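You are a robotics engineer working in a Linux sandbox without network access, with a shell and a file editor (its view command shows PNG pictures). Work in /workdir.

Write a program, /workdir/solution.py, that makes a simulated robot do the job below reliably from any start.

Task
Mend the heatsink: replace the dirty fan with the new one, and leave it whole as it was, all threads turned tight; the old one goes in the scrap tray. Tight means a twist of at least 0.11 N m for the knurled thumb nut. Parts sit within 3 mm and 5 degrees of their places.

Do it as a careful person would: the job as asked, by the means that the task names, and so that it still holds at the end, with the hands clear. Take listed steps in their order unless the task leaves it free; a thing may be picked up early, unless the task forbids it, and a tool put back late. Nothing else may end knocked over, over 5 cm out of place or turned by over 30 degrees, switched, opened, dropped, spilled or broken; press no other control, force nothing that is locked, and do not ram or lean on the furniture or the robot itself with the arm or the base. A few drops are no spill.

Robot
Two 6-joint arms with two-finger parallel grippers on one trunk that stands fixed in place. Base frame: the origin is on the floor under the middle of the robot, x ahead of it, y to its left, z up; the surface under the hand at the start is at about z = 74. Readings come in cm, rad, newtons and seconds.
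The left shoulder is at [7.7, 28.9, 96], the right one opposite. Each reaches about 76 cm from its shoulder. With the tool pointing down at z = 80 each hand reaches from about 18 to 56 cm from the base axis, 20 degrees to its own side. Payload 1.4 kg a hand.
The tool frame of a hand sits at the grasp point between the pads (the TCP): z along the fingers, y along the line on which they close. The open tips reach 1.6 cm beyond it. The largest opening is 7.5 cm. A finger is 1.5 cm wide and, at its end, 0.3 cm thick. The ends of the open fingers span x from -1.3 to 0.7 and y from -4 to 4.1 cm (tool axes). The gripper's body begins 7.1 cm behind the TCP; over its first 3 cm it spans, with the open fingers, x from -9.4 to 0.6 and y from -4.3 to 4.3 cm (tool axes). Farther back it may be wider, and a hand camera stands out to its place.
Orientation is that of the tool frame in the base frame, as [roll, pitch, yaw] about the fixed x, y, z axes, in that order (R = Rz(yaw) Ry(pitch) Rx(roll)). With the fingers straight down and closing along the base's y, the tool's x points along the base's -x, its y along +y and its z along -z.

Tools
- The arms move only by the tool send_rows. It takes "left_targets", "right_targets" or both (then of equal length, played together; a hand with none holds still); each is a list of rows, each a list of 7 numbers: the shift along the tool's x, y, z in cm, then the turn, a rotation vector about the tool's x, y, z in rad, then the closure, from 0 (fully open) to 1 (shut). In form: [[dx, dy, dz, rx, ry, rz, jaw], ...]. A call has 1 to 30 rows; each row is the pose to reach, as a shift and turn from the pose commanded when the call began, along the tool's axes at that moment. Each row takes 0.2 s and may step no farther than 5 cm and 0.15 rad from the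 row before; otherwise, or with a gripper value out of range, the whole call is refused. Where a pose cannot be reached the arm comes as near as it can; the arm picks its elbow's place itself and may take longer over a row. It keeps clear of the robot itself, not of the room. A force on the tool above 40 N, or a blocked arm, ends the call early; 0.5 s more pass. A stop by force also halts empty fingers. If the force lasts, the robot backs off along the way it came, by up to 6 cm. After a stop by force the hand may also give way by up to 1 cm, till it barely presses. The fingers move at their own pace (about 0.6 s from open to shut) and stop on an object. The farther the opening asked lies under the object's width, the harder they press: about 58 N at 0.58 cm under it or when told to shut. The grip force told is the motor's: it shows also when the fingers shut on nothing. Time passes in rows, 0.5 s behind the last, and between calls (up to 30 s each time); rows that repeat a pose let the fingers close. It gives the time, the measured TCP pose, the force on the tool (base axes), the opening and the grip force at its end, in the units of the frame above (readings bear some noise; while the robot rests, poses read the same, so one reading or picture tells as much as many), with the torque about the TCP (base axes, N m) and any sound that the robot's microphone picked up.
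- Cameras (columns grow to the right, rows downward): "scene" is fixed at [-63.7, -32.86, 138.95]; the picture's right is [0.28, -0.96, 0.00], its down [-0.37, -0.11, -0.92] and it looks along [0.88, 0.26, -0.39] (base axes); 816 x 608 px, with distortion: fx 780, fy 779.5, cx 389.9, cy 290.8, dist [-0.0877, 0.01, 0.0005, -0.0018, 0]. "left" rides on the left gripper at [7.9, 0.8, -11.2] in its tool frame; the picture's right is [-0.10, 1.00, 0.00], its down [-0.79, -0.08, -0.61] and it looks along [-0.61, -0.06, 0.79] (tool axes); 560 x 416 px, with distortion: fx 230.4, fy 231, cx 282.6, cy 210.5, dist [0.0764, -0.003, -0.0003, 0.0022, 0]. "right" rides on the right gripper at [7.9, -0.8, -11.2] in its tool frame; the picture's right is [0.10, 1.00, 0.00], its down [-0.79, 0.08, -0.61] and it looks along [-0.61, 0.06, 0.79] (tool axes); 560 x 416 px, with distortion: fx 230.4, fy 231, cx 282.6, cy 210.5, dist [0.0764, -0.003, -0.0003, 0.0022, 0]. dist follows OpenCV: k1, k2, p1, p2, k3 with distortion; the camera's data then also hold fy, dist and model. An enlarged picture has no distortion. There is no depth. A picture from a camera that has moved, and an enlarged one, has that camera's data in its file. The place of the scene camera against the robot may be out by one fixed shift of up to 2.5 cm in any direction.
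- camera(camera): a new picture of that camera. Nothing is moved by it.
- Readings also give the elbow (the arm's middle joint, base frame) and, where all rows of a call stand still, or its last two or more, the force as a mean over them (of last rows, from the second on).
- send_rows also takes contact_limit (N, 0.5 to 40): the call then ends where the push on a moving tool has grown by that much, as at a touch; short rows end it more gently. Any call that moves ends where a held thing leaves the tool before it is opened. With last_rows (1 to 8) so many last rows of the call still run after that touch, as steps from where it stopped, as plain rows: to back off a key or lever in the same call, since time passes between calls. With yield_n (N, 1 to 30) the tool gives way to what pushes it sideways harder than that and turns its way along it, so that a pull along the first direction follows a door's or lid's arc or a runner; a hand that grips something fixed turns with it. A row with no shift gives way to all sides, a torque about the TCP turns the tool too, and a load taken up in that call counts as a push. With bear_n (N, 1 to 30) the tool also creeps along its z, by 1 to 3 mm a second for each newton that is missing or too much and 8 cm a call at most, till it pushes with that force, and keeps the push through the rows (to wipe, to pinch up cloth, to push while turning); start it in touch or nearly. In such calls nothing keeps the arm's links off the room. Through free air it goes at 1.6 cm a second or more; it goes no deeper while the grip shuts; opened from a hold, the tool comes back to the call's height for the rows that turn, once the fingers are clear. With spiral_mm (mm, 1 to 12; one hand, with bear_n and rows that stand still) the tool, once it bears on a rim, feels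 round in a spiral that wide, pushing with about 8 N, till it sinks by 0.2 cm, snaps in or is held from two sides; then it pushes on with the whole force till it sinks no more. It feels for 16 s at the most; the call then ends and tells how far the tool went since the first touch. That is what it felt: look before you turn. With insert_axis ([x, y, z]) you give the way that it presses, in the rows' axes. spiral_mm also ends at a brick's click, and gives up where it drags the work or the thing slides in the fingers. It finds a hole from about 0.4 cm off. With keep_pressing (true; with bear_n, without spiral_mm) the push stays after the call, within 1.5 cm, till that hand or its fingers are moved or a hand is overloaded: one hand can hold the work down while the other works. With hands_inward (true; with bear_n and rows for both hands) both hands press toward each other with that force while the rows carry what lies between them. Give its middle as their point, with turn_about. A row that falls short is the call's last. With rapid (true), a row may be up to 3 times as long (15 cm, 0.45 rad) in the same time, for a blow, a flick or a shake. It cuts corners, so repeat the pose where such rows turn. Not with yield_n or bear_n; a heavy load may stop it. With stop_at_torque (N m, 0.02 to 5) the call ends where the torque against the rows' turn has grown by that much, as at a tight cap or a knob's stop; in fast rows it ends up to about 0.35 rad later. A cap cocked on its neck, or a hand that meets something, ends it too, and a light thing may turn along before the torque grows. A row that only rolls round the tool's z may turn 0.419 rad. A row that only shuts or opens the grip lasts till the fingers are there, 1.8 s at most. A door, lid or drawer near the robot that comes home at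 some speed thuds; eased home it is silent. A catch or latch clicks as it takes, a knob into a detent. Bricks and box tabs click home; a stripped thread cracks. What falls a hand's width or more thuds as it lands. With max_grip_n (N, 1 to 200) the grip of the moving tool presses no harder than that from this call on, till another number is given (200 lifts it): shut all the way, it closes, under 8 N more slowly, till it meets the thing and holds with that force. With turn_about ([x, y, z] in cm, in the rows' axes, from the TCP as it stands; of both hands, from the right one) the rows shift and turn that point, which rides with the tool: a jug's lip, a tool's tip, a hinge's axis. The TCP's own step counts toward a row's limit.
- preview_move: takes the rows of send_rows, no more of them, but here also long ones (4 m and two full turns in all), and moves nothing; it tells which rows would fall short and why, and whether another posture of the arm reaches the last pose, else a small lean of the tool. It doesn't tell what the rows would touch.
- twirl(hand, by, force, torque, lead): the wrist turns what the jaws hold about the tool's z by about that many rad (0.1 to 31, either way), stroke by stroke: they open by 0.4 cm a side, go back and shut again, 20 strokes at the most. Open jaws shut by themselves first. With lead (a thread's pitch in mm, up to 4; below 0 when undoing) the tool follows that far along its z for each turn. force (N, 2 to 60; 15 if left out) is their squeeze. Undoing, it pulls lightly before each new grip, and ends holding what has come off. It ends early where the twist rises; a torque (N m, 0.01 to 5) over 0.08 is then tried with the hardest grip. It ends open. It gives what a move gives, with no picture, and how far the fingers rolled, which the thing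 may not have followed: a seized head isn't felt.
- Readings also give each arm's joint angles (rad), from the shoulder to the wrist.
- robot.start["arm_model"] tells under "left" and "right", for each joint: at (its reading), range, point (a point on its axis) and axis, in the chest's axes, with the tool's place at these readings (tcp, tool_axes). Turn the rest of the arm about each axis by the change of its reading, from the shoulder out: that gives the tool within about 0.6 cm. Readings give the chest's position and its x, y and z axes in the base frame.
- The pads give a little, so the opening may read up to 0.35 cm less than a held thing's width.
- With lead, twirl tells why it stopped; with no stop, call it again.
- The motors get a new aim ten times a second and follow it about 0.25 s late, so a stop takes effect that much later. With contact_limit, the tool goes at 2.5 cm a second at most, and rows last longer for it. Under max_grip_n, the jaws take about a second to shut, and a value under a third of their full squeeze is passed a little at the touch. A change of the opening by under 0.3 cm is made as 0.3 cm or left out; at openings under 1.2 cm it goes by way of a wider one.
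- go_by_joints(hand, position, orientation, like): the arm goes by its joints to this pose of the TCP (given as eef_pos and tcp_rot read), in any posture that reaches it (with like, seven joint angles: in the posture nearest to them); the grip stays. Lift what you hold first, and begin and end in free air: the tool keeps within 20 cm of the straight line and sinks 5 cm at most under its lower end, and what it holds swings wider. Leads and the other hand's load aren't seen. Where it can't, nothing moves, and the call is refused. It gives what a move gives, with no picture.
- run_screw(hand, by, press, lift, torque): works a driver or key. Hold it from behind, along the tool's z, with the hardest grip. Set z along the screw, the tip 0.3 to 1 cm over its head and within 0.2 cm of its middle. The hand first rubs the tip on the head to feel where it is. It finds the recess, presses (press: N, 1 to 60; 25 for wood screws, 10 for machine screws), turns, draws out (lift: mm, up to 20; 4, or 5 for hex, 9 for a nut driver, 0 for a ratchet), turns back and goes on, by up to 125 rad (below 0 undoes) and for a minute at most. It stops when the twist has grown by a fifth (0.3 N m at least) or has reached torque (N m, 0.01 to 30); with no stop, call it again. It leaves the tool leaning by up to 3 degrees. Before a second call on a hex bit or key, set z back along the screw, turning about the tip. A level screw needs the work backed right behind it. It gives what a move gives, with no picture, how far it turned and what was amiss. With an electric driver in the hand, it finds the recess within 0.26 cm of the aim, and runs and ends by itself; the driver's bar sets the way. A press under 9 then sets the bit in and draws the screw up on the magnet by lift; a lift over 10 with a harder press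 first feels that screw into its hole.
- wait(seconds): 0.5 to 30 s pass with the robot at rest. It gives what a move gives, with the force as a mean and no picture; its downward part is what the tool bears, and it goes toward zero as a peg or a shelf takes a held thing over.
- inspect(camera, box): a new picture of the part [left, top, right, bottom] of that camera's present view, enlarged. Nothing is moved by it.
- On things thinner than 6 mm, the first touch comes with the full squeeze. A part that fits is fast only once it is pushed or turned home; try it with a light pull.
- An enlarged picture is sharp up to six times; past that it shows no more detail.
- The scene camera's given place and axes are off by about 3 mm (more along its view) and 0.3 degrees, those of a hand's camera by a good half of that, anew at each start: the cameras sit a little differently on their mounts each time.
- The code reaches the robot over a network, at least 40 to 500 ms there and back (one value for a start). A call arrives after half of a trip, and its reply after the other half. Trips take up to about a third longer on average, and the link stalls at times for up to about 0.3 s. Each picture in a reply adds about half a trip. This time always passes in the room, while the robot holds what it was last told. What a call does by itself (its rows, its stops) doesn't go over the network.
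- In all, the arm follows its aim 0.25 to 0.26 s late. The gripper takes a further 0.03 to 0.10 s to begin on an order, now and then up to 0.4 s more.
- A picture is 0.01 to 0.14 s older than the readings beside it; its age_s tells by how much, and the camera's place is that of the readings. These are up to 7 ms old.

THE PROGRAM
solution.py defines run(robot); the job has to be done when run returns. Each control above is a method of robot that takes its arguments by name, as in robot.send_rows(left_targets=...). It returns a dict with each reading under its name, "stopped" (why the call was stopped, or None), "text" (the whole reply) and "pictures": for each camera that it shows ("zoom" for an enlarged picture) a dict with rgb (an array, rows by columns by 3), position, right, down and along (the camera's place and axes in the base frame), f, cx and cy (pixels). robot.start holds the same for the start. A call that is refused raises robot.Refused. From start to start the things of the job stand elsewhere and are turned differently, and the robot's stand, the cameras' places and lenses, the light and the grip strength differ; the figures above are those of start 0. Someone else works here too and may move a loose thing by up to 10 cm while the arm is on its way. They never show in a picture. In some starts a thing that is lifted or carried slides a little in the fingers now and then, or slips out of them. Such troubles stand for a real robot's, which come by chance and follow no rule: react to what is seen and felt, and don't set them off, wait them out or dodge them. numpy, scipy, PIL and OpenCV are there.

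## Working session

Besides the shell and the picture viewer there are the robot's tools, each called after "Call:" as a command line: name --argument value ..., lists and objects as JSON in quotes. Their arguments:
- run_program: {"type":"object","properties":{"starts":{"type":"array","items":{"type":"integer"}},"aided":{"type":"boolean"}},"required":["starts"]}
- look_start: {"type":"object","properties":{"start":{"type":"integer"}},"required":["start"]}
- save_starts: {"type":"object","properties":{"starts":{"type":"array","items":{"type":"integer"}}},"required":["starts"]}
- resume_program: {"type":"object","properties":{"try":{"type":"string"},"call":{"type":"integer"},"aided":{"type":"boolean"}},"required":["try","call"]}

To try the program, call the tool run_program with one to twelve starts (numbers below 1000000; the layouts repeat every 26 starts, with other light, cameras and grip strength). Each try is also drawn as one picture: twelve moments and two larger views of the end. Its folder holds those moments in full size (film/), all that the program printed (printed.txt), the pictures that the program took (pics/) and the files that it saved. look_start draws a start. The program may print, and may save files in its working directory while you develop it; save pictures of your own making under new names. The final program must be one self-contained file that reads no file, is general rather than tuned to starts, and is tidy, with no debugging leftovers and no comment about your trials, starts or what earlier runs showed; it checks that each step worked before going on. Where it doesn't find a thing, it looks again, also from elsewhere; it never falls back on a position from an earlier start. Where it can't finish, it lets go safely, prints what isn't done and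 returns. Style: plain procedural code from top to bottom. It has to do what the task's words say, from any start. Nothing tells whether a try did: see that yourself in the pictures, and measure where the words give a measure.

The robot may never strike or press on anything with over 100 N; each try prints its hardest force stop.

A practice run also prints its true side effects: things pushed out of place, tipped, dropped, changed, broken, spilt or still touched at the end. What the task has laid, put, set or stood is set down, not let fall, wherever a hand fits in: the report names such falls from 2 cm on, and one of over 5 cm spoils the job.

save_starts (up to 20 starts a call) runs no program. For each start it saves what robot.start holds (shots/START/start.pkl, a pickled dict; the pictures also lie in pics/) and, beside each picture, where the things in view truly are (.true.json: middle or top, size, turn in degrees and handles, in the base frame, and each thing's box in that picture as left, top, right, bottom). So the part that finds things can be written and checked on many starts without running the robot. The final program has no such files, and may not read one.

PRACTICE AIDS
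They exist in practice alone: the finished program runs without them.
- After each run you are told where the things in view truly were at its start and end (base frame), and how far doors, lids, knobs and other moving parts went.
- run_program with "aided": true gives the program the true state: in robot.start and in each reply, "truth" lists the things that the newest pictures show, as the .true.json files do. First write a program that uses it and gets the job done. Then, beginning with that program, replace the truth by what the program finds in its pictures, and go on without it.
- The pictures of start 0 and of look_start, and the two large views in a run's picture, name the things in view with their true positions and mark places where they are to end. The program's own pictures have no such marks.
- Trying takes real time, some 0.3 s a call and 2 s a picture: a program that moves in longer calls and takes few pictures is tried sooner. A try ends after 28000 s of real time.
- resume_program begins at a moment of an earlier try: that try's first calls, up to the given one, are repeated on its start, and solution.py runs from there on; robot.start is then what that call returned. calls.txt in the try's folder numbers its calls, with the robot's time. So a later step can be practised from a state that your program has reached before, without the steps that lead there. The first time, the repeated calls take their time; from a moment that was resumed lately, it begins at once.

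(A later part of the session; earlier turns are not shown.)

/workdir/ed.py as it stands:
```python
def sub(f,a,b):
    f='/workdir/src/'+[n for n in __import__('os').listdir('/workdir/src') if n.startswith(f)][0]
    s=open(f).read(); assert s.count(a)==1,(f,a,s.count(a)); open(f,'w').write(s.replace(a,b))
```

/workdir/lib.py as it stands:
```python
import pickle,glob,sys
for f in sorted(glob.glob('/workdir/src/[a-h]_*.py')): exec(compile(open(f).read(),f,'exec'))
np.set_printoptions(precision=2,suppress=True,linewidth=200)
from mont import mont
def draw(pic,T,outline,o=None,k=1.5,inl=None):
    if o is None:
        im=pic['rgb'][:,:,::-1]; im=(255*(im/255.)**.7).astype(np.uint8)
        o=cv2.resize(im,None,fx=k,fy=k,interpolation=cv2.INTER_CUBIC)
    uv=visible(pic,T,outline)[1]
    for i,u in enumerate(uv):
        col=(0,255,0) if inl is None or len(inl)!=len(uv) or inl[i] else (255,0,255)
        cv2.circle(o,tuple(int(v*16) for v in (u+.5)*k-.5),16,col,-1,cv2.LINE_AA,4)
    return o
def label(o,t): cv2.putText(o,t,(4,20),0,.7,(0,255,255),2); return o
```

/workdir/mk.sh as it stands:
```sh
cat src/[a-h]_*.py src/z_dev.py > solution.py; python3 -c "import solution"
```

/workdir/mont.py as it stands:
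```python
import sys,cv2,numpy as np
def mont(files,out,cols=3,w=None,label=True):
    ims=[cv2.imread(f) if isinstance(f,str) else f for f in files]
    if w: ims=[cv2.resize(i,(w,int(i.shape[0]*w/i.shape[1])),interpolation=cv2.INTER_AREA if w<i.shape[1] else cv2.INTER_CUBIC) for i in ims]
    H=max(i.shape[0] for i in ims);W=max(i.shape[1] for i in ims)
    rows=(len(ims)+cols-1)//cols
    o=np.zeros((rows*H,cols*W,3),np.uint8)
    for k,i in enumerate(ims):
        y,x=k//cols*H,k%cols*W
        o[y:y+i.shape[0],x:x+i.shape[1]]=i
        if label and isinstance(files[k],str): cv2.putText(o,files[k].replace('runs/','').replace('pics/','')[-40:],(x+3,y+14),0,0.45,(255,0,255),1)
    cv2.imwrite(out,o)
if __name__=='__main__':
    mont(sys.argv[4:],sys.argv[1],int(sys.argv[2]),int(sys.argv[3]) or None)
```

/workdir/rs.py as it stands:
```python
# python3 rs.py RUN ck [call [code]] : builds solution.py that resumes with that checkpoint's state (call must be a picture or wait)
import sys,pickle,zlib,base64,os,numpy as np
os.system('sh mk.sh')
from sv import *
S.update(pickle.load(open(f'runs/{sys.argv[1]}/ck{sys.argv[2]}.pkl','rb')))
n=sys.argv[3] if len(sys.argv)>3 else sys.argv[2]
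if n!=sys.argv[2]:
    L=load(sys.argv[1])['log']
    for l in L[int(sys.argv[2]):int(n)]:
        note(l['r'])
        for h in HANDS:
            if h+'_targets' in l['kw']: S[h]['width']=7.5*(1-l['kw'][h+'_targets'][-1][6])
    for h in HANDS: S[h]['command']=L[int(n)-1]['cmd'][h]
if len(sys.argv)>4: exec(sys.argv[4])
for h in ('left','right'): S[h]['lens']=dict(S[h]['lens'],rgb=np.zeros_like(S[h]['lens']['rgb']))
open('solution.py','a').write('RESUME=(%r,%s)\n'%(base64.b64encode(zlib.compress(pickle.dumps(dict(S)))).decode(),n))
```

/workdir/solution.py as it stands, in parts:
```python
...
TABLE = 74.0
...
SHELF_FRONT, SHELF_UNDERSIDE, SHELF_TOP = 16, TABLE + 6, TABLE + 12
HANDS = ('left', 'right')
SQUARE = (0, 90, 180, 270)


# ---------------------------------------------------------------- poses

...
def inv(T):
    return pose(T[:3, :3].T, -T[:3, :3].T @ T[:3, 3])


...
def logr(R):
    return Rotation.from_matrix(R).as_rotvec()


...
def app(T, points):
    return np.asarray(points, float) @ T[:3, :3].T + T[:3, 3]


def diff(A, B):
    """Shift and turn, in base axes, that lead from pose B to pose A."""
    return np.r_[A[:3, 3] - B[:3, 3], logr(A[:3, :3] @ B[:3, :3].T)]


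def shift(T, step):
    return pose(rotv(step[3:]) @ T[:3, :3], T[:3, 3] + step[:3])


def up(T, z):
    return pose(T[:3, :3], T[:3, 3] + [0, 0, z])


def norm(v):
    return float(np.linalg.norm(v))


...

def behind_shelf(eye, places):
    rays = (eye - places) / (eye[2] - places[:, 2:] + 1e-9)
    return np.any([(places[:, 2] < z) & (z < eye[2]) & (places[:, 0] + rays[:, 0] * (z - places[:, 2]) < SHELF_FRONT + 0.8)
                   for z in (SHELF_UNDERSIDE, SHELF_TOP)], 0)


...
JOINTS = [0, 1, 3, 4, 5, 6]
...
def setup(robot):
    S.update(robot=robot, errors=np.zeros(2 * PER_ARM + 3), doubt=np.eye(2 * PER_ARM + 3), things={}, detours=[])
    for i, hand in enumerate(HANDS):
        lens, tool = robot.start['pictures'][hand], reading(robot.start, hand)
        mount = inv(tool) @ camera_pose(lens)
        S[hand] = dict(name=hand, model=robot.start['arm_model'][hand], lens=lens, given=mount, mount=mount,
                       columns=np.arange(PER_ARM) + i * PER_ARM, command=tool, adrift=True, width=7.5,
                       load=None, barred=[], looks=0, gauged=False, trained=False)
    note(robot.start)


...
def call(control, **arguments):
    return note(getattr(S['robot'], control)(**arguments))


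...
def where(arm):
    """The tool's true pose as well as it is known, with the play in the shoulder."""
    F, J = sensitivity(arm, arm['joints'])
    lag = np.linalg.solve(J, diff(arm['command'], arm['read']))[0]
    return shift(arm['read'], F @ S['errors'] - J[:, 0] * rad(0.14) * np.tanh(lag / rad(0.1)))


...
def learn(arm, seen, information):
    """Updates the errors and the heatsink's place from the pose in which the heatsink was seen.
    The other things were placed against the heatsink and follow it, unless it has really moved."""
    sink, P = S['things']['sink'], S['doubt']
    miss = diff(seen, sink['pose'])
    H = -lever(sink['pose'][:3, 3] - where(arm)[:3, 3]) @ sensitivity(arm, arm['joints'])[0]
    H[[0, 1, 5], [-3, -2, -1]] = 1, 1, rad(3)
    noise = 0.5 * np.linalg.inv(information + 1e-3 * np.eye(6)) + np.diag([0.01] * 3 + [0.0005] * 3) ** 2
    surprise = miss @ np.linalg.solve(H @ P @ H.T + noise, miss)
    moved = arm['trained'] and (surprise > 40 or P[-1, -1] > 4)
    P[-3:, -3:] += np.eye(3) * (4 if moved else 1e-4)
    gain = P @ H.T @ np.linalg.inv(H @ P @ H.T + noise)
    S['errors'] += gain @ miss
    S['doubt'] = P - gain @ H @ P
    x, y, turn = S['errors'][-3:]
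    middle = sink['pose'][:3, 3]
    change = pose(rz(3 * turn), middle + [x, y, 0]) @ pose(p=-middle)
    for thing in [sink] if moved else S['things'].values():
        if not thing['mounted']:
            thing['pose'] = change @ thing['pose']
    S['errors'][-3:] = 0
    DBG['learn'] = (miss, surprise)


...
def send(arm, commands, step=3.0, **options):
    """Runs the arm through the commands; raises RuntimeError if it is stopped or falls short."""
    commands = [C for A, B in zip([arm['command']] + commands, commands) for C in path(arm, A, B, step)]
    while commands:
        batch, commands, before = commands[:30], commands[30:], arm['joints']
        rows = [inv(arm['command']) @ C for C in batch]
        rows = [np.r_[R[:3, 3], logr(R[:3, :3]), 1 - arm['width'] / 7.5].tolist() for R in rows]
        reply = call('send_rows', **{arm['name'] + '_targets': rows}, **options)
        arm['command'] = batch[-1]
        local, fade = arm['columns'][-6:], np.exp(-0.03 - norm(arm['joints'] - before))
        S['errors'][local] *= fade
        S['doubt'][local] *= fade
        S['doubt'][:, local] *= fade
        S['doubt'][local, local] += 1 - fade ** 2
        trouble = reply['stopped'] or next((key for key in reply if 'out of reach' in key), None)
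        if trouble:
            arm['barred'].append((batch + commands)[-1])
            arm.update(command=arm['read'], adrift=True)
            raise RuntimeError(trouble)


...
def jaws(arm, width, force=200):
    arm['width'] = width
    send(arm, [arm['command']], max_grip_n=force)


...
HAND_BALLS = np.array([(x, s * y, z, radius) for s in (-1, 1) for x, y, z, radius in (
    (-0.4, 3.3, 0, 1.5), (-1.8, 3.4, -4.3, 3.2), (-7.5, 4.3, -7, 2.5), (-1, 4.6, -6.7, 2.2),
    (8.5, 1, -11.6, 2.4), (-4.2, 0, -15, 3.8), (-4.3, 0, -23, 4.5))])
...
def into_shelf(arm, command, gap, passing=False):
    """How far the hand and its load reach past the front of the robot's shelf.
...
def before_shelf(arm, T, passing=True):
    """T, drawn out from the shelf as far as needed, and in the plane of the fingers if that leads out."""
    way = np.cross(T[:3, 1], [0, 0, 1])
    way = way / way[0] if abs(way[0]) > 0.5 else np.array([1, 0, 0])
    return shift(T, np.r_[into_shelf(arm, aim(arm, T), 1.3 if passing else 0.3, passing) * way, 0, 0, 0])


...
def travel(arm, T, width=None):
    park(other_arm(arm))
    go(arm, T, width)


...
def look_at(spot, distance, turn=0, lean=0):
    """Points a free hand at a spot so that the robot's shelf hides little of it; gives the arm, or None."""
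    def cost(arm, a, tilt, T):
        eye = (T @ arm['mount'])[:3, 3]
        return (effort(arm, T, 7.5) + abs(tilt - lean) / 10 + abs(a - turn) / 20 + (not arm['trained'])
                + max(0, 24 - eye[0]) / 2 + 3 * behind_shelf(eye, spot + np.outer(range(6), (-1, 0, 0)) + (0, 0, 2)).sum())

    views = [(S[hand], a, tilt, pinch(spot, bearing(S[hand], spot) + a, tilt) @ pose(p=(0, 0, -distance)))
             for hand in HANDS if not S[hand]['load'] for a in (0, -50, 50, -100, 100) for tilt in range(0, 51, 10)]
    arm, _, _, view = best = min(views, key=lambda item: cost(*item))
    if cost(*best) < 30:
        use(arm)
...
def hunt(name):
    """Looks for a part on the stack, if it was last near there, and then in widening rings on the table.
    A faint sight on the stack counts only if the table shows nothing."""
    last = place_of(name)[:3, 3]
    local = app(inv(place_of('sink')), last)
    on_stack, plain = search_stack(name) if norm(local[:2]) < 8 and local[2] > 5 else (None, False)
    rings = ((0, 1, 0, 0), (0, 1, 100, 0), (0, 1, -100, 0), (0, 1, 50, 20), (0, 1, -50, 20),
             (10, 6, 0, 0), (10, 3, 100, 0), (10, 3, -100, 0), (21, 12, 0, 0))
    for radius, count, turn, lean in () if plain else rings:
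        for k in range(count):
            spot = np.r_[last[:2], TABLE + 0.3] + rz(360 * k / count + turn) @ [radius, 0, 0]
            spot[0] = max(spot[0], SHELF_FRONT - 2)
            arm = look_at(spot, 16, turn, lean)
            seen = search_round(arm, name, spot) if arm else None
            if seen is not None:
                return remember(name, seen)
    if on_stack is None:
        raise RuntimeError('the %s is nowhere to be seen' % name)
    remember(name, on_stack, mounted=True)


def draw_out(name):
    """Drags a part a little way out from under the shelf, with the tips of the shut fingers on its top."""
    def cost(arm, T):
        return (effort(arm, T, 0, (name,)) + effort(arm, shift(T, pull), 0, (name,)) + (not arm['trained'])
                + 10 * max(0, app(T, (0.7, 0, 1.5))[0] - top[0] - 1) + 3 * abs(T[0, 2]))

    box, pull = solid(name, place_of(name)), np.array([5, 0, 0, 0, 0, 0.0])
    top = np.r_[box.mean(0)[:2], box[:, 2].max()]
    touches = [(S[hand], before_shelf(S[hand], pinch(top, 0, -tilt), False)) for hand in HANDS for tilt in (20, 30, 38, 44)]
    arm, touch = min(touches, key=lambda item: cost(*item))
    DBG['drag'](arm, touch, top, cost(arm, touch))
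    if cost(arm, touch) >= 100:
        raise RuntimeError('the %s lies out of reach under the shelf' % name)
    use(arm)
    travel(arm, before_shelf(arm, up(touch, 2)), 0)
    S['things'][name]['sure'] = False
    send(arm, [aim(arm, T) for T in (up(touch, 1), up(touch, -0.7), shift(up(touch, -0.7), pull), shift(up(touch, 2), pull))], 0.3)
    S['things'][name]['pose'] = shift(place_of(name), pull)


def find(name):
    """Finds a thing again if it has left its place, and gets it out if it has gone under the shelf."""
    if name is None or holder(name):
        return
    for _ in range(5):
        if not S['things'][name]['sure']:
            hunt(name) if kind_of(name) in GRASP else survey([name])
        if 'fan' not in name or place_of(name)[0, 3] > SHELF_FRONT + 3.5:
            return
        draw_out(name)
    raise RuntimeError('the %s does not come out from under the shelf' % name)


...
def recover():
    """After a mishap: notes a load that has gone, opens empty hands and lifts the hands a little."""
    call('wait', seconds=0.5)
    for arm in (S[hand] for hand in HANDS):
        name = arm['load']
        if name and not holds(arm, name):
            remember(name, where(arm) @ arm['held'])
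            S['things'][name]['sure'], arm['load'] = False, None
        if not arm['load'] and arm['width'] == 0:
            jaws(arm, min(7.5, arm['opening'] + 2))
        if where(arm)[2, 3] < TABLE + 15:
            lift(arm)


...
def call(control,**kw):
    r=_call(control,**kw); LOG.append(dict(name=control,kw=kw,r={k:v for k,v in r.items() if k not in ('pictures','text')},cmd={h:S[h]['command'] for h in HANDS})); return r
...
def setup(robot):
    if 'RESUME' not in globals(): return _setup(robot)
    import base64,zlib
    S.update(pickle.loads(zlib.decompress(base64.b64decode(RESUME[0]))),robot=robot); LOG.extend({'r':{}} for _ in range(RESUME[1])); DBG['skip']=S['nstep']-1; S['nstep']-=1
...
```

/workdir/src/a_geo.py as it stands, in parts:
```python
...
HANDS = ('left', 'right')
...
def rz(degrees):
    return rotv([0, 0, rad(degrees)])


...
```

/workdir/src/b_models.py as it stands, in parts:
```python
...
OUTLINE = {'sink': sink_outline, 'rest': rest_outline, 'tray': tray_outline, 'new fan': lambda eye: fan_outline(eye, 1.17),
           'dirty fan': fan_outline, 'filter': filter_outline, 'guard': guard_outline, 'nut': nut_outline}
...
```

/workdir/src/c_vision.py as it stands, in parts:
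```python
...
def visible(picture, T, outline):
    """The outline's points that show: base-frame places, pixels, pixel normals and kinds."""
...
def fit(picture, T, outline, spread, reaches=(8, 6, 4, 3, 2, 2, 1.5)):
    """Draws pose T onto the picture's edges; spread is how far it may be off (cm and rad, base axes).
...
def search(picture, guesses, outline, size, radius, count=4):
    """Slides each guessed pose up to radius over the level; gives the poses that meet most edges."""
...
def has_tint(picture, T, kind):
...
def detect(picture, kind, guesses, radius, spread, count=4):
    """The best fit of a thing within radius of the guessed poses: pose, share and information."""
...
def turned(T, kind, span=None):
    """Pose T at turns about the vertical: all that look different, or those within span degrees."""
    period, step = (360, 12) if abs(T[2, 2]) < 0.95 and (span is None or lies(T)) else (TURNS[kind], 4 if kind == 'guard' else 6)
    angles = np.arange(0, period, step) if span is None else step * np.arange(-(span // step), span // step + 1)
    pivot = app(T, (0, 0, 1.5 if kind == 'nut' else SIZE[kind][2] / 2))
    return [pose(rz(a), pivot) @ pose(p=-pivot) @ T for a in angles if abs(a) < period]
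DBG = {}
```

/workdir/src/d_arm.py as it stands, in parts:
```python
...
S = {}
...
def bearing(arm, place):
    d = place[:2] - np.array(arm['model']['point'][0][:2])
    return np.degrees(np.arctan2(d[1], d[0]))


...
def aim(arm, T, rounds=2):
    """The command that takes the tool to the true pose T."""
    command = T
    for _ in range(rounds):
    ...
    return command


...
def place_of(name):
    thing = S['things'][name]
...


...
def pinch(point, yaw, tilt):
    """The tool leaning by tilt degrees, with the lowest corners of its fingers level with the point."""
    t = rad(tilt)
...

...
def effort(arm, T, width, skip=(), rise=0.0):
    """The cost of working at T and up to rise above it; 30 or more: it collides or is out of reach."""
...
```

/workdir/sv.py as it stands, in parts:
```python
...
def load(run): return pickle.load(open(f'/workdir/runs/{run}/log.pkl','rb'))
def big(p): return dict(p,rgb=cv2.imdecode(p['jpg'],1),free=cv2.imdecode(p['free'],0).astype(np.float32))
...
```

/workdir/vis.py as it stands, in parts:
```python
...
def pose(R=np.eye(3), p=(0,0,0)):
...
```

View /workdir/m1.png

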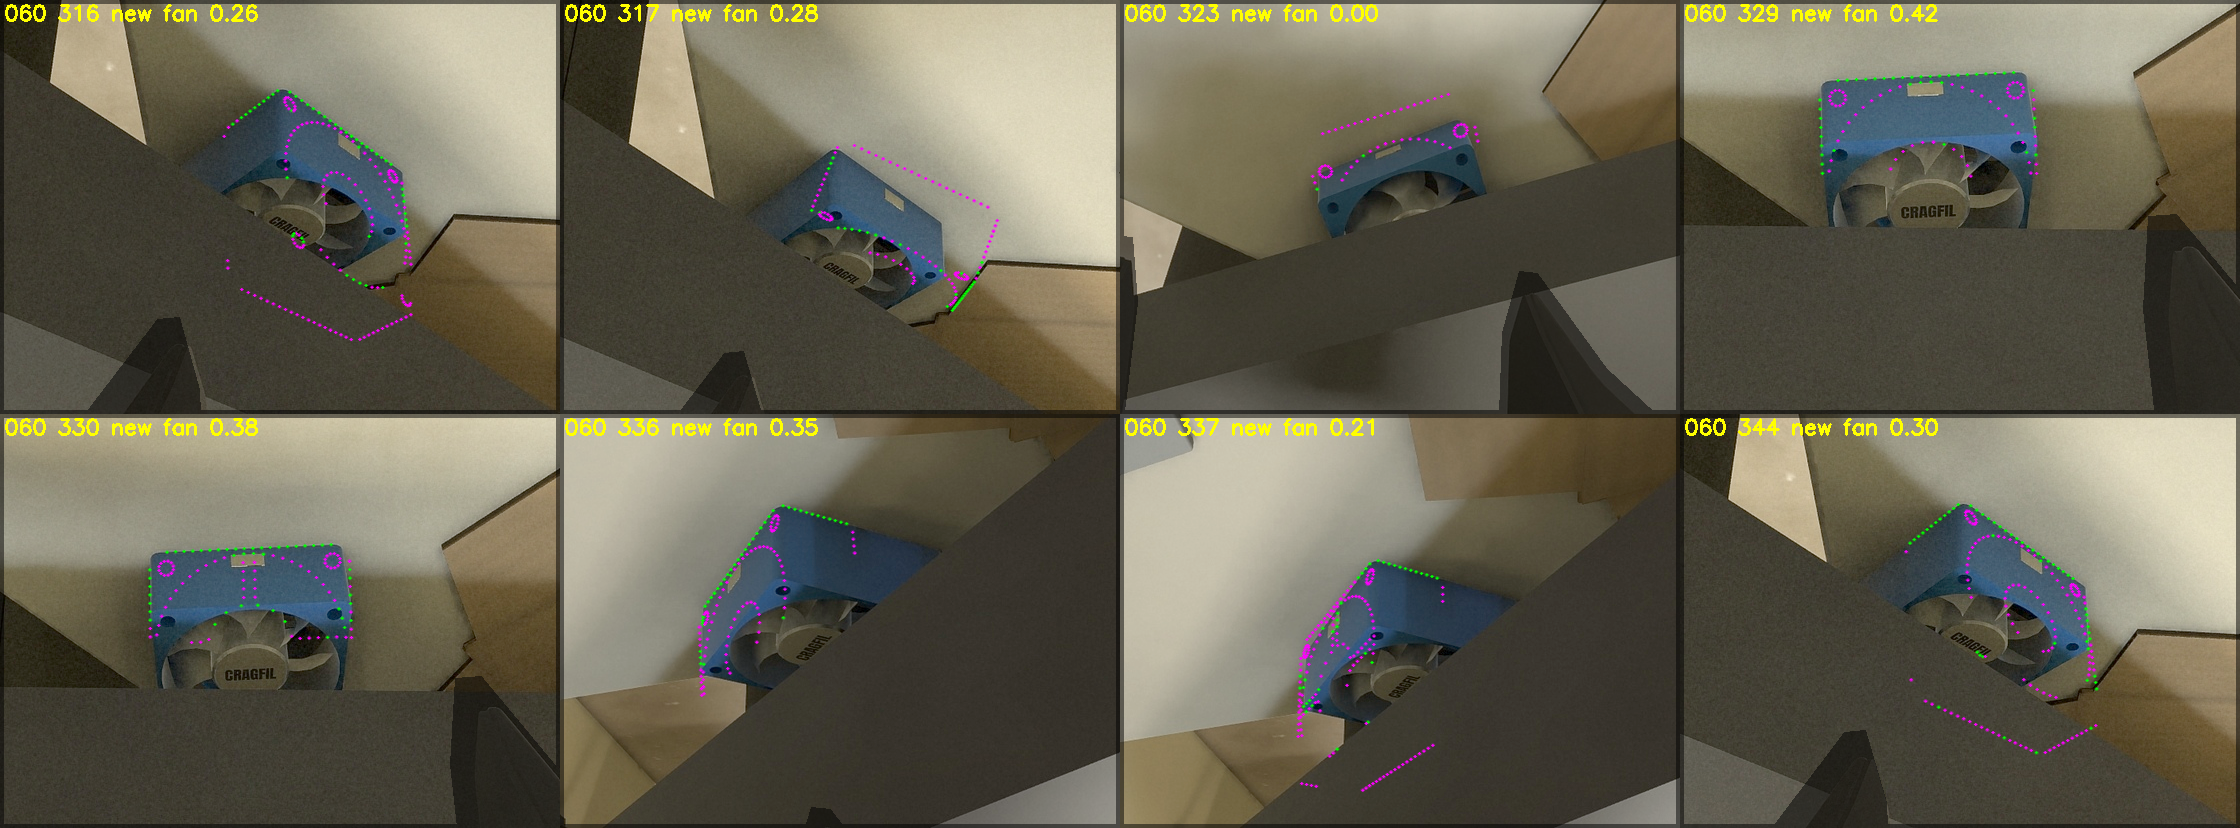

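```bash
cd /workdir && grep -n -i "hunt.* 0.[5-9]\|drag" runs/060_start338/notes.txt | head -5; cat > t31.py <<'E'
from sv import *
S.update(pickle.load(open('runs/059_start338/ck301.pkl','rb')))
L=load('060_start338')['log']
T0=pose(rz(-85),(13.8,-11.7,74))
for c in (316,323,329,330,336,360):
    p=big(L[c-1]['sights'][0]['pic'])
    r=fit(p,T0,OUTLINE['new fan'],(1,1,1,.2,.2,.2),(20,14,10,8,6,4,3,2,1.5))
    d=detect(p,'new fan',turned(pose(p=(13,-11,74)),'new fan'),2.5,(1,1,1,.2,.2,.2),3)
    print(c,p['camera'][:3,3],r[0][:3,3],round(r[1],2),visible(p,r[0],OUTLINE['new fan'])[4].mean().round(2),has_tint(p,r[0],'new fan'),'|',d[0][:3,3],round(d[1],2),DBG['scores'])
for y in (0,-6,-12,-18,-24):
    spot=np.array([14,y,74.3]); res=[]
    for h in HANDS:
        for a in (-130,-115,-100,-75,-50,50,75,100,115,130):
            for tilt in range(0,51,10):
                for d in (16,12,9):
                    T=pinch(spot,bearing(S[h],spot)+a,tilt)@pose(p=(0,0,-d)); eye=(T@S[h]['mount'])[:3,3]
                    if eye[0]<18 or eye[2]<81: continue
                    depth=16.8-(eye[0]-16.8)*3.5/(eye[2]-80)
                    if depth<12:
                        e=effort(S[h],T,7.5)
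                        if e<30: res.append((round(depth,1),round(e,1),h,a,tilt,d))
    print(y,[(float(r[0]),float(r[1]),*r[2:]) for r in sorted(res)[:5]])
E
python3 t31.py
```

```text
18:[363]   hunt new fan 0.82 [ 11.83 -11.86  74.15] 0
19:[363]   drag right [ 14.8  -11.85  78.2 ] 30 top [ 11.83 -11.85  76.67] 17.62
316 [30.59  7.2  95.66] [ 13.4  -11.17  74.7 ] 0.21 0.5 False | [ 13. -11.  74.] 0.0 [np.float32(0.31763208), np.float32(0.31092107), np.float32(0.2712623)]
323 [ 26.47 -12.64 103.29] [ 13.86 -10.7   74.44] 0.11 0.31 True | [ 13. -11.  74.] 0.0 [np.float32(0.24918988), np.float32(0.2123812), np.float32(0.20819935)]
329 [35.84 -8.38 99.03] [ 12.39 -11.45  73.96] 0.17 0.54 True | [ 13. -11.  74.] 0.0 [np.float32(0.37374872), np.float32(0.3419709), np.float32(0.30390126)]
330 [35.83 -8.39 99.03] [ 12.77 -11.47  74.36] 0.16 0.51 True | [ 13. -11.  74.] 0.0 [np.float32(0.36255467), np.float32(0.33341882), np.float32(0.30014798)]
336 [ 26.68 -32.99  92.06] [ 12.91 -12.17  74.59] 0.27 0.45 True | [ 13. -11.  74.] 0.0 [np.float32(0.33176067), np.float32(0.29764357), np.float32(0.27809075)]
360 [ 20.59   6.07 103.02] [ 13.8 -11.7  74. ] 0.0 0.0 True | [ 13. -11.  74.] 0.0 [np.float32(2.1118486e-18), np.float32(1.773268e-18), np.float32(1.715135e-18)]
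0 [(8.2, 3.1, 'left', -50, 50, 12), (8.5, 1.7, 'right', 50, 50, 12), (8.6, 2.7, 'left', -75, 40, 9), (8.9, 2.6, 'right', 75, 40, 9), (10.2, 3.0, 'left', -75, 40, 12)]
-6 [(7.6, 1.2, 'left', -50, 50, 12), (9.2, 4.4, 'right', 75, 40, 9), (10.0, 0.5, 'left', -50, 50, 16), (10.0, 2.0, 'left', -75, 40, 12), (11.1, 2.9, 'left', -75, 40, 16)]
-12 [(7.2, 0.4, 'left', -50, 50, 12), (9.7, 0.4, 'left', -50, 50, 16), (9.9, 1.3, 'left', -75, 40, 12), (11.0, 2.1, 'left', -75, 40, 16), (11.4, 4.3, 'left', -100, 30, 9)]
-18 [(-5.4, 1.4, 'left', -75, 50, 9), (8.2, 0.5, 'left', -75, 40, 9), (9.8, 0.7, 'left', -75, 40, 12), (10.9, 1.4, 'left', -75, 40, 16)]
-24 [(6.6, 0.4, 'left', -50, 50, 12)]
```

```bash
cd /workdir && cat > t32.py <<'E'
from sv import *
tr={332:(45.3,-8.5),333:(38.2,-1.4),334:(45.3,5.7),335:(45.3,-15.6),336:(41.7,-12),337:(41.7,-4.9),338:(38.2,-1.4),339:(48.8,9.2),340:(48.8,9.2),341:(41.7,-4.9)}
for st,t in tr.items():
    run=f'059_start{st}'
    ck=sorted(int(f.split('ck')[-1][:-4]) for f in glob.glob(f'runs/{run}/ck*.pkl'))[6]
    S.clear(); S.update(pickle.load(open(f'runs/{run}/ck{ck}.pkl','rb')))
    out=[]
    for p in (np.r_[t,84],np.array([22,-10,82])):
      for h in HANDS:
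        T=pinch(p,bearing(S[h],p),10); out.append((T[:3,3]-aim(S[h],T)[:3,3]))
    print(st,'mine-true',place_of('sink')[:2,3]-t,'mine-read',*out)
E
python3 t32.py
```

```text
332 mine-true [ 0.37 -0.99] mine-read [ 0.1  -1.64  0.07] [ 0.41 -1.27 -0.17] [-0.31 -1.66  0.17] [ 0.36 -0.58 -0.12]
333 mine-true [-1.34 -0.86] mine-read [-1.29 -0.65 -0.16] [-0.9  -2.82 -0.89] [-1.49 -0.08 -0.26] [-0.87 -2.72 -0.65]
334 mine-true [-1.33 -0.12] mine-read [-1.2   1.05 -0.64] [-1.35 -0.04  0.37] [-0.35  1.77 -0.59] [-1.13 -1.25 -0.16]
335 mine-true [-0.32 -0.11] mine-read [-0.22 -0.5  -0.18] [-0.35 -0.44 -0.05] [-0.16 -0.44 -0.1 ] [-0.2  -0.51 -0.16]
336 mine-true [ 1.05 -0.38] mine-read [ 0.41 -1.38  0.03] [ 0.86 -0.03  0.05] [ 0.21 -1.76  0.13] [0.66 0.51 0.04]
337 mine-true [0.55 0.91] mine-read [ 0.71  1.89 -0.61] [ 0.29  1.58 -0.03] [ 1.13  1.55 -0.65] [0.23 1.43 0.03]
338 mine-true [-1.57 -0.06] mine-read [-1.25  1.34 -0.48] [-1.33 -1.17 -0.6 ] [-0.65  1.83 -0.53] [-1.24 -1.41 -0.51]
339 mine-true [-0.98 -0.35] mine-read [-0.99  0.05 -0.3 ] [-0.61 -0.59  0.24] [-0.58  0.83 -0.27] [-0.7  -1.1  -0.14]
340 mine-true [0.71 0.02] mine-read [ 0.67 -0.37  0.01] [0.68 0.4  0.29] [ 0.26 -0.86 -0.16] [0.61 0.71 0.09]
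341 mine-true [-0.57 -0.24] mine-read [-0.39 -0.48 -0.16] [-0.55 -0.85 -0.18] [-0.48 -0.24 -0.21] [-0.53 -0.79 -0.21]
```

```bash
cd /workdir && python3 rs.py 059_start338 301 310 && cat >> solution.py <<'E'
def run(robot):
    import re
    setup(robot); out=[]; call('wait',seconds=.5)
    for hand in ('right','left'):
      arm=S[hand]
      travel(arm,pinch(np.array([27,-8,92.]),0,-20),7.5)
      for w in (7.5,0):
        jaws(arm,w)
        for y in (0,-11,-20):
          for tilt in (-10,-20,-30,-38,-44,-55):
            for z in (76.8,78,79.5,82):
              P=lambda x:pose(pinch(np.zeros(3),0,tilt)[:3,:3],(x,y,z))
              xs=list(np.arange(22,11,-0.4))
              rows=[inv(arm['command'])@C for C in [P(25)]+[P(x) for x in xs]]
              rows=[np.r_[R[:3,3],logr(R[:3,:3]),1-w/7.5].tolist() for R in rows]
              out.append((hand,w,y,tilt,z,[25]+xs,robot.preview_move(**{hand+'_targets':rows})['text'],12+into_shelf(arm,P(12),0)))
    pickle.dump(out,open('probe.pkl','wb'))
E
```

```text
(no output)
```

Call:
resume_program --try "059_start338" --call 310

```text
start 338: the program ran to its end; ended at 777 s after 299 calls; force stops 0; side effects: none; picture: runs/061_start338/film.png
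truly, at the start (base frame, cm): new fan middle [20.5, -9.7, 75.2], turned -87.0 degrees; dust filter middle [38.2, -1.4, 82.6], turned -135.0 degrees; wire guard middle [38.2, -1.4, 83.4], turned -135.0 degrees; knurled thumb nut middle [38.2, 2.1, 84.1], turned -135.0 degrees; knurled thumb nut middle [38.2, -4.9, 84.1], turned -135.0 degrees; dirty fan middle [38.2, -1.4, 81.0], turned -135.0 degrees; cool scrap top [49.9, 13.1, 74.4], turned -135.0 degrees; copper heatsink middle [38.2, -1.4, 78.9], turned -135.0 degrees; ribbed parts rest middle [33.6, -19.4, 74.6], turned -135.0 degrees; brown parts box lid flap middle [20.5, -24.0, 74.1], turned to 0.0 degrees (shut 90.0, open 0.0); scrap tray middle [49.9, 13.1, 75.7], turned -135.0 degrees; brown parts box lid middle [14.0, -30.6, 74.1], turned to 0.0 degrees (shut 90.0, open 0.0); brown parts box right lid wing middle [21.7, -37.9, 74.1], turned to 0.0 degrees (shut 90.0, open 0.0); leaflet middle [58.7, -33.9, 87.3], turned -141.0 degrees
truly, at the end (base frame, cm): new fan middle [13.8, -11.7, 75.2], turned -85.0 degrees; dust filter middle [36.6, -22.4, 75.5], turned -135.0 degrees; wire guard middle [30.8, -16.5, 75.4], turned -135.0 degrees; knurled thumb nut middle [48.2, -14.2, 75.0], turned 150.0 degrees; knurled thumb nut middle [31.0, 6.2, 75.0], turned -165.0 degrees; dirty fan middle [49.5, 13.4, 75.6], turned -135.0 degrees; cool scrap top [49.9, 13.1, 74.4], turned -135.0 degrees; copper heatsink middle [38.2, -1.4, 78.9], turned -135.0 degrees; ribbed parts rest middle [33.6, -19.4, 74.6], turned -135.0 degrees; brown parts box lid flap middle [20.5, -24.0, 74.1], turned to 0.0 degrees (shut 90.0, open 0.0); brown parts box right lid wing middle [21.7, -37.9, 74.1], turned to 0.0 degrees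 (shut 90.0, open 0.0); brown parts box right back ear middle [15.3, -45.7, 74.1], turned to 0.0 degrees (shut 90.0, open 0.0); brown parts box lid middle [14.0, -30.6, 74.1], turned to 0.0 degrees (shut 90.0, open 0.0); scrap tray middle [49.9, 13.1, 75.7], turned -135.0 degrees; leaflet middle [58.7, -33.9, 87.3], turned -141.0 degrees; leaflet middle [23.6, -68.1, 87.3], turned -135.0 degrees
truly, parts that move: brown parts box lid flap turns from 90 (shut) to 0 (open) degrees: 0 at the start, 0 to 0 on the way, 0 at the end; brown parts box lid turns from 90 (shut) to 0 (open) degrees: 0 at the start, 0 to 0 on the way, 0 at the end; brown parts box right lid wing turns from 90 (shut) to 0 (open) degrees: 0 at the start, 0 to 0 on the way, 0 at the end; door lever turns from 0 (shut) to 40 (open) degrees: -0 at the start, -0 to -0 on the way, -0 at the end; brown parts box right back ear turns from 90 (shut) to 0 (open) degrees: 0 at the start, 0 to 0 on the way, 0 at the end; door turns from 0 (shut) to 100 (open) degrees: 0 at the start, 0 to 0 on the way, 0 at the end; brown parts box right side turns from 90 (shut) to 0 (open) degrees: 0 at the start, 0 to 0 on the way, 0 at the end
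```

```bash
cd /workdir && python3 - <<'E'
import pickle,re,collections
out=pickle.load(open('runs/061_start338/probe.pkl','rb'))
print(out[14][6][:400])
tab=collections.OrderedDict()
for hand,w,y,tilt,z,xs,t,m in out:
    r=re.search(r'\(row (\d+): ([^;]*)',t)
    if r: k=int(r.group(1)); v=f"{xs[k-2] if k>1 else 99:.1f}{'' if 'body' in r.group(2) else 'j'}"
    else: v='<11'
    tab.setdefault((tilt,z,round(m,1)),[]).append(v)
print('cols: right open y0,-11,-20 | right shut | left open | left shut')
for k,v in tab.items(): print(k[0],k[1],float(k[2]),' | '.join(' '.join(v[i:i+3]) for i in range(0,12,3)))
E
```

```text
right hand would fall short: row 15, 16, 17, 18, 19, 20, 21, 22, 23, 24, 25, 26, 27, 28, 29 (row 15: the arm would meet the robot's body; short by 0.5 cm and 0.0 rad; no clear posture reaches the last pose from here)
cols: right open y0,-11,-20 | right shut | left open | left shut
-10 76.8 16.7 16.4 16.4 16.4 | 16.4 16.4 16.4 | 16.4 16.4 99.0j | 16.4 16.4 99.0j
-10 78 16.7 16.8 16.8 16.8 | 16.8 16.8 16.8 | 16.8 16.8 99.0j | 16.8 16.8 99.0j
-10 79.5 17.0 16.8 16.8 16.8 | 16.8 16.8 16.8 | 17.2 17.2 99.0j | 17.2 17.2 99.0j
-10 82 17.1 17.2 17.2 17.2 | 17.2 17.2 17.2 | 17.2 17.2 99.0j | 17.2 17.2 99.0j
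-20 76.8 16.0 16.0 16.0 16.0 | 16.0 16.0 16.0 | 16.0 16.0 99.0j | 16.0 16.0 99.0j
-20 78 16.0 16.4 16.4 16.4 | 16.4 16.4 16.4 | 16.4 16.4 99.0j | 16.4 16.4 99.0j
-20 79.5 17.0 16.8 17.2 16.8 | 16.8 17.2 16.8 | 17.2 17.2 99.0j | 17.2 17.2 99.0j
-20 82 17.1 17.6 17.6 17.6 | 17.6 17.6 17.6 | 17.6 17.6 99.0j | 17.6 17.6 99.0j
-30 76.8 15.5 15.6 15.6 15.6 | 15.6 15.6 15.6 | 15.6 99.0j 99.0j | 15.6 99.0j 99.0j
-30 78 15.5 16.0 16.0 16.4 | 16.0 16.0 16.4 | 16.4 99.0j 99.0j | 16.4 99.0j 99.0j
-30 79.5 17.0 17.2 17.2 17.2 | 17.2 17.2 17.2 | 17.2 99.0j 99.0j | 17.2 99.0j 99.0j
-30 82 17.2 17.6 17.6 17.6 | 17.6 17.6 17.6 | 17.6 99.0j 99.0j | 17.6 99.0j 99.0j
-38 76.8 15.0 15.2 15.2 15.2 | 15.2 15.2 15.2 | 15.2 99.0j 99.0j | 15.2 99.0j 99.0j
-38 78 15.1 16.0 16.0 16.0 | 16.0 16.0 16.0 | 16.0 99.0j 99.0j | 16.0 99.0j 99.0j
-38 79.5 17.0 17.2 17.2 17.2 | 17.2 17.2 17.2 | 17.2 99.0j 99.0j | 17.2 99.0j 99.0j
-38 82 17.2 18.0 18.0 17.6 | 18.0 18.0 17.6 | 18.0 99.0j 99.0j | 18.0 99.0j 99.0j
-44 76.8 14.6 14.8 14.8 14.8 | 14.8 14.8 14.8 | 14.8 99.0j 99.0j | 14.8 99.0j 99.0j
-44 78 14.9 16.0 16.0 16.0 | 16.0 16.0 16.0 | 16.0 99.0j 99.0j | 16.0 99.0j 99.0j
-44 79.5 17.0 17.2 17.2 17.2 | 17.2 17.2 17.2 | 17.2 99.0j 99.0j | 17.2 99.0j 99.0j
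-44 82 17.2 99.0j 18.0 18.0 | 99.0j 18.0 18.0 | 99.0j 99.0j 99.0j | 99.0j 99.0j 99.0j
-55 76.8 13.8 99.0j 13.6 13.6 | 99.0j 13.6 13.6 | 99.0j 99.0j 99.0j | 99.0j 99.0j 99.0j
-55 78 14.5 99.0j 15.6 15.6 | 99.0j 15.6 15.6 | 99.0j 99.0j 99.0j | 99.0j 99.0j 99.0j
-55 79.5 17.0 99.0j 17.6 17.6 | 99.0j 17.6 17.6 | 99.0j 99.0j 99.0j | 99.0j 99.0j 99.0j
-55 82 17.3 99.0j 99.0j 18.0 | 99.0j 99.0j 18.0 | 99.0j 99.0j 99.0j | 99.0j 99.0j 99.0j
```

```bash
cd /workdir && cat > t33.py <<'E'
from sv import *
import lib,re
S.update(pickle.load(open('runs/059_start338/ck301.pkl','rb')))
D=[]
for hand,w,y,tilt,z,xs,t,m in pickle.load(open('runs/061_start338/probe.pkl','rb')):
    r=re.search(r'\(row (\d+): ([^;]*)',t)
    if r and 'body' in r.group(2) and int(r.group(1))>2 and w: D.append((pose(pinch(np.zeros(3),0,tilt)[:3,:3],(0,y,z)),xs[int(r.group(1))-2]-.2,0))
for hand,P,h,tilt,xs,t in pickle.load(open('probeD.pkl','rb'))[0]:
    r=re.search(r'\(row (\d+): ([^;]*)',t)
    if r and 'body' in r.group(2) and int(r.group(1))>3: D.append((P,xs[int(r.group(1))-2]-.35,1))
def test(B):
    lib.HAND_BALLS=np.array([(x,s*y,z,r) for s in (-1,1) for x,y,z,r in B])
    e=np.array([x-into_shelf(S['left'],P,0) for P,x,k in D]); k=np.array([d[2] for d in D])
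    print(*[(len(e[k==i]),np.percentile(e[k==i],[0,5,50,95,99,100])) for i in (0,1)])
rest=[(-1.8,3.4,-4.3,3.2),(-7.5,4.3,-7,2.5),(-1,4.6,-6.7,2.2),(8.5,1,-11.6,2.4),(-4.2,0,-15,3.8),(-4.3,0,-23,4.5)]
test([(-.4,3.3,0,1.5)]+rest)
test([(-.4,3.3,0.5,1.5),(-.7,3.3,-1.8,1.8)]+rest)
test([(-.4,3.3,0.6,1.5),(-.8,3.2,-1.6,1.9)]+rest)
test([(-.4,3.1,0.7,1.5),(-.9,3.0,-1.5,2.)]+rest)
E
python3 t33.py
```

```text
Traceback (most recent call last):
  File "/workdir/t33.py", line 8, in <module>
    for hand,P,h,tilt,xs,t in pickle.load(open('probeD.pkl','rb'))[0]:
        ^^^^^^^^^^^^^^^^^^
ValueError: not enough values to unpack (expected 6, got 4)
```

```bash
cd /workdir && python3 -c "
import pickle;d=pickle.load(open('probeD.pkl','rb'));print(type(d),len(d));print(d[0]); print(d[1])"; ls runs/*/probe.pkl
```

```text
<class 'list'> 639
('left', array([[-0.57807829,  0.68400711,  0.4449267 ,  0.        ],
       [ 0.54204664,  0.72947535, -0.4171944 , -4.10805474],
       [-0.60992699,  0.        , -0.79245761, 78.        ],
       [ 0.        ,  0.        ,  0.        ,  1.        ]]), np.float64(-43.157571581783415), 37.584224068606346, np.float64(27.450000000000006))
('left', array([[-7.70025109e-01, -6.84185174e-02,  6.34334484e-01,
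         0.00000000e+00],
       [-5.28077202e-02,  9.97656708e-01,  4.35021632e-02,
        -5.95107566e+00],
       [-6.35824407e-01,  0.00000000e+00, -7.71833741e-01,
         8.40000000e+01],
       [ 0.00000000e+00,  0.00000000e+00,  0.00000000e+00,
         1.00000000e+00]]), np.float64(3.9231571340992275), 39.4811560219603, np.float64(18.350000000000016))
runs/042_start318/probe.pkl
runs/044_start318/probe.pkl
runs/061_start338/probe.pkl
```

```bash
cd /workdir && python3 - <<'E'
s=open('t33.py').read()
a=s.index("for hand,P,h,tilt,xs,t in"); b=s.index("def test")
s=s[:a]+"for hand,P,h,tilt,x in pickle.load(open('probeD.pkl','rb')): D.append((P,x,1))\n"+s[b:]
open('t33.py','w').write(s)
E
python3 t33.py
```

```text
(93, array([-0.48, -0.43,  0.01,  0.89,  0.92,  0.92])) (639, array([-13.46,  -2.13,  -0.03,  12.5 ,  14.15,  18.35]))
(93, array([-0.48, -0.41, -0.03,  0.27,  0.35,  0.35])) (639, array([-13.46,  -5.74,  -0.09,  12.5 ,  13.09,  18.35]))
(93, array([-0.48, -0.41, -0.03,  0.26,  0.4 ,  0.4 ])) (639, array([-13.46,  -6.11,  -0.11,  12.5 ,  12.5 ,  18.35]))
(93, array([-0.48, -0.41, -0.02,  0.3 ,  0.45,  0.45])) (639, array([-13.46,  -6.51,  -0.12,   0.75,  12.5 ,  18.35]))
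```

```bash
cd /workdir && sed -i "s/pickle.load(open('probeD.pkl','rb')): D.append((P,x,1))/pickle.load(open('probeD.pkl','rb')):\n    if x>13.2 and abs(x-into_shelf(S['left'],P,0))<3: D.append((P,x,1))/" t33.py && python3 t33.py
```

```text
(93, array([-0.48, -0.43,  0.01,  0.89,  0.92,  0.92])) (544, array([-2.82, -1.73, -0.08,  0.56,  1.12,  2.08]))
(93, array([-0.48, -0.41, -0.03,  0.27,  0.35,  0.35])) (544, array([-2.82, -1.73, -0.09,  0.5 ,  1.06,  2.08]))
(93, array([-0.48, -0.41, -0.03,  0.26,  0.4 ,  0.4 ])) (544, array([-2.82, -1.73, -0.09,  0.49,  1.05,  2.08]))
(93, array([-0.48, -0.41, -0.02,  0.3 ,  0.45,  0.45])) (544, array([-2.82, -1.73, -0.08,  0.5 ,  1.05,  2.08]))
```

```bash
cd /workdir && cat > e6.py <<'E'
from ed import *
sub('d','''    (-0.4, 3.3, 0, 1.5), (-1.8, 3.4, -4.3, 3.2), (-7.5''','''    (-0.4, 3.3, 0.5, 1.5), (-0.7, 3.3, -1.8, 1.8), (-1.8, 3.4, -4.3, 3.2), (-7.5''')
sub('c','''def behind_shelf(eye, places):
    rays = (eye - places) / (eye[2] - places[:, 2:] + 1e-9)
    return np.any([(places[:, 2] < z) & (z < eye[2]) & (places[:, 0] + rays[:, 0] * (z - places[:, 2]) < SHELF_FRONT + 0.8)
''','''def behind_shelf(eye, places):
    rays = (eye - places) / (eye[2] - places[:, 2:] + 1e-9)
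    return np.any([(places[:, 2] < z) & (z < eye[2]) & (places[:, 0] + rays[:, 0] * (z - places[:, 2]) < S['shelf'] + 0.6)
''')
sub('d','''S = {}
JOINTS''','''JOINTS''')
sub('a','''SQUARE = (0, 90, 180, 270)
''','''SQUARE = (0, 90, 180, 270)
# What is known of the arms and the things.
S = {'shelf': SHELF_FRONT}
''')
sub('d','''things={}, detours=[])''','''things={}, detours=[], shelf=SHELF_FRONT)''')
sub('d','''    S['errors'][-3:] = 0
''','''    S['errors'][-3:] = 0
    S['shelf'] = SHELF_FRONT + where(arm)[0, 3] - arm['read'][0, 3]
''')
sub('d','''        batch, commands, before = commands[:30], commands[30:], arm['joints']
''','''        batch, commands, start, before = commands[:30], commands[30:], arm['command'], arm['joints']
''')
sub('d','''            arm.update(command=arm['read'], adrift=True)
''','''            trail = [start] + batch
            gaps = [norm(diff(C, arm['read']) * [1, 1, 1, 9, 9, 9]) for C in trail]
            back = [C for C, gap in zip(trail[:np.argmin(gaps)], gaps) if gap > 1][-1:]
            arm.update(command=arm['read'], adrift=True, way_back=[] if reply['stopped'] else back)
''')
sub('d','''load=None, barred=[], looks=0,''','''load=None, barred=[], way_back=[], looks=0,''')
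sub('h','''    """After a mishap: notes a load that has gone, opens empty hands and lifts the hands a little."""''','''    """After a mishap: notes a load that has gone, opens empty hands, and takes the hands back and up a little."""''')
sub('h','''        if where(arm)[2, 3] < TABLE + 15:
''','''        if arm['way_back']:
            send(arm, [arm['way_back'].pop()], 0.6)
        if where(arm)[2, 3] < TABLE + 15:
''')
sub('f','''    def cost(arm, a, tilt, T):
        eye = (T @ arm['mount'])[:3, 3]
        return (effort(arm, T, 7.5) + abs(tilt - lean) / 10 + abs(a - turn) / 20 + (not arm['trained'])
                + max(0, 24 - eye[0]) / 2 + 3 * behind_shelf(eye, spot + np.outer(range(6), (-1, 0, 0)) + (0, 0, 2)).sum())

    views = [(S[hand], a, tilt, pinch(spot, bearing(S[hand], spot) + a, tilt) @ pose(p=(0, 0, -distance)))
             for hand in HANDS if not S[hand]['load'] for a in (0, -50, 50, -100, 100) for tilt in range(0, 51, 10)]
    arm, _, _, view = best = min(views, key=lambda item: cost(*item))
''','''    def cost(arm, extra, T):
        eye = (T @ arm['mount'])[:3, 3]
        hidden = behind_shelf(eye, spot + (0, 0, 2) - np.outer(range(6), (1, 0, 0))).sum()
        return extra + effort(arm, T, 7.5) + (not arm['trained']) + max(0, 24 - eye[0]) / 2 + 3 * hidden

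    views = [(S[hand], abs(tilt - lean) / 10 + abs(a - turn) / 20 + 8 * (1 - k),
              pinch(spot, bearing(S[hand], spot) + a, tilt) @ pose(p=(0, 0, -k * distance)))
             for hand in HANDS if not S[hand]['load'] for a in (0, -50, 50, -75, 75, -100, 100)
             for tilt in range(0, 51, 10) for k in ((1, 0.75) if distance > 15 else (1,))]
    arm, _, view = best = min(views, key=lambda item: cost(*item))
''')
sub('f','''max(spot[0], SHELF_FRONT - 2)''','''max(spot[0], S['shelf'] - 2)''')
sub('f','''place_of(name)[0, 3] > SHELF_FRONT + 3.5''','''place_of(name)[0, 3] > S['shelf'] + 3.5''')
sub('f','''    send(arm, [aim(arm, T) for T in (up(touch, 1), up(touch, -0.7), shift(up(touch, -0.7), pull), shift(up(touch, 2), pull))], 0.3)
''','''    dip = [before_shelf(arm, up(touch, z), False) for z in (1, 0, -0.7)]
    send(arm, [aim(arm, T) for T in dip + [shift(dip[-1], pull), shift(up(dip[-1], 2.5), pull)]], 0.3)
''')
sub('f','''    touches = [(S[hand], before_shelf(S[hand], pinch(top, 0, -tilt), False)) for hand in HANDS for tilt in (20, 30, 38, 44)]''',
'''    touches = [(S[hand], before_shelf(S[hand], pinch(top, 0, -tilt), False)) for hand in HANDS for tilt in (10, 20, 30, 40)]''')
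sub('f',"10 * max(0, app(T, (0.7, 0, 1.5))[0] - top[0] - 1) + 3 * abs(T[0, 2]))","5 * max(0, app(T, (0, 0, 1.5))[0] - top[0] - 1) + 3 * abs(T[0, 2]))")
E
python3 e6.py && sed -i "s/^if len(sys.argv)>4: exec/for h in HANDS: S[h].setdefault('way_back',[])\nS['shelf']=SHELF_FRONT+where(S['right'])[0,3]-S['right']['read'][0,3]\nif len(sys.argv)>4: exec/" rs.py && python3 rs.py 059_start338 301 310 "S['things']['new fan']['sure']=False" && cat stop.txt >> solution.py && python3 -c "import solution"
```

```text
(no output)
```

Call:
resume_program --try "059_start338" --call 310

```text
start 338: the program ran to its end; ended at 3012 s after 644 calls; force stops 0; side effects: none; picture: runs/062_start338/film.png
truly, at the start (base frame, cm): new fan middle [20.5, -9.7, 75.2], turned -87.0 degrees; dust filter middle [38.2, -1.4, 82.6], turned -135.0 degrees; wire guard middle [38.2, -1.4, 83.4], turned -135.0 degrees; knurled thumb nut middle [38.2, 2.1, 84.1], turned -135.0 degrees; knurled thumb nut middle [38.2, -4.9, 84.1], turned -135.0 degrees; dirty fan middle [38.2, -1.4, 81.0], turned -135.0 degrees; cool scrap top [49.9, 13.1, 74.4], turned -135.0 degrees; copper heatsink middle [38.2, -1.4, 78.9], turned -135.0 degrees; ribbed parts rest middle [33.6, -19.4, 74.6], turned -135.0 degrees; brown parts box lid flap middle [20.5, -24.0, 74.1], turned to 0.0 degrees (shut 90.0, open 0.0); scrap tray middle [49.9, 13.1, 75.7], turned -135.0 degrees; brown parts box lid middle [14.0, -30.6, 74.1], turned to 0.0 degrees (shut 90.0, open 0.0); brown parts box right lid wing middle [21.7, -37.9, 74.1], turned to 0.0 degrees (shut 90.0, open 0.0); leaflet middle [58.7, -33.9, 87.3], turned -141.0 degrees
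truly, at the end (base frame, cm): new fan middle [13.7, -11.7, 75.2], turned -85.0 degrees; dust filter middle [36.6, -22.4, 75.5], turned -135.0 degrees; wire guard middle [30.8, -16.5, 75.4], turned -135.0 degrees; knurled thumb nut middle [48.2, -14.2, 75.0], turned 150.0 degrees; knurled thumb nut middle [31.0, 6.2, 75.0], turned -165.0 degrees; dirty fan middle [49.5, 13.4, 75.6], turned -135.0 degrees; cool scrap top [49.9, 13.1, 74.4], turned -135.0 degrees; brown parts box right lid wing middle [21.7, -37.9, 74.1], turned to 0.0 degrees (shut 90.0, open 0.0); brown parts box lid flap middle [20.5, -24.0, 74.1], turned to 0.0 degrees (shut 90.0, open 0.0); brown parts box right back ear middle [15.3, -45.7, 74.1], turned to 0.0 degrees (shut 90.0, open 0.0); brown parts box lid middle [14.0, -30.6, 74.1], turned to 0.0 degrees (shut 90.0, open 0.0); ribbed parts rest middle [33.6, -19.4, 74.6], turned -135.0 degrees; brown parts box back wall middle [7.1, -37.4, 74.1], turned to -0.0 degrees (shut 90.0, open 0.0); leaflet middle [58.7, -33.9, 87.3], turned -141.0 degrees; door lever middle [57.3, 58.9, 102.1], turned to -0.0 degrees (shut 0.0, open 40.0); leaflet middle [23.6, -68.1, 87.3], turned -135.0 degrees
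truly, parts that move: brown parts box lid flap turns from 90 (shut) to 0 (open) degrees: 0 at the start, 0 to 0 on the way, 0 at the end; brown parts box lid turns from 90 (shut) to 0 (open) degrees: 0 at the start, 0 to 0 on the way, 0 at the end; brown parts box right lid wing turns from 90 (shut) to 0 (open) degrees: 0 at the start, 0 to 0 on the way, 0 at the end; door lever turns from 0 (shut) to 40 (open) degrees: -0 at the start, -0 to -0 on the way, -0 at the end; brown parts box right back ear turns from 90 (shut) to 0 (open) degrees: 0 at the start, 0 to 0 on the way, 0 at the end; door turns from 0 (shut) to 100 (open) degrees: 0 at the start, 0 to 0 on the way, 0 at the end; brown parts box right side turns from 90 (shut) to 0 (open) degrees: 0 at the start, 0 to 0 on the way, 0 at the end; brown parts box back wall turns from 90 (shut) to 0 (open) degrees: -0 at the start, -0 to -0 on the way, -0 at the end
Trying again: right hand out of reach, approached as far as the arm can
Trying again: the new fan does not come out from under the shelf
Trying again: the new fan does not come out from under the shelf
Trying again: the new fan does not come out from under the shelf
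Trying again: the new fan does not come out from under the shelf
Trying again: the new fan does not come out from under the shelf
Trying again: the new fan does not come out from under the shelf
Trying again: the new fan does not come out from under the shelf
Trying again: the new fan does not come out from under the shelf
Giving up: the new fan does not come out from under the shelf. Not done: mount the new fan, mount the filter, mount the guard, tighten the first nut, tighten the second nut.
```

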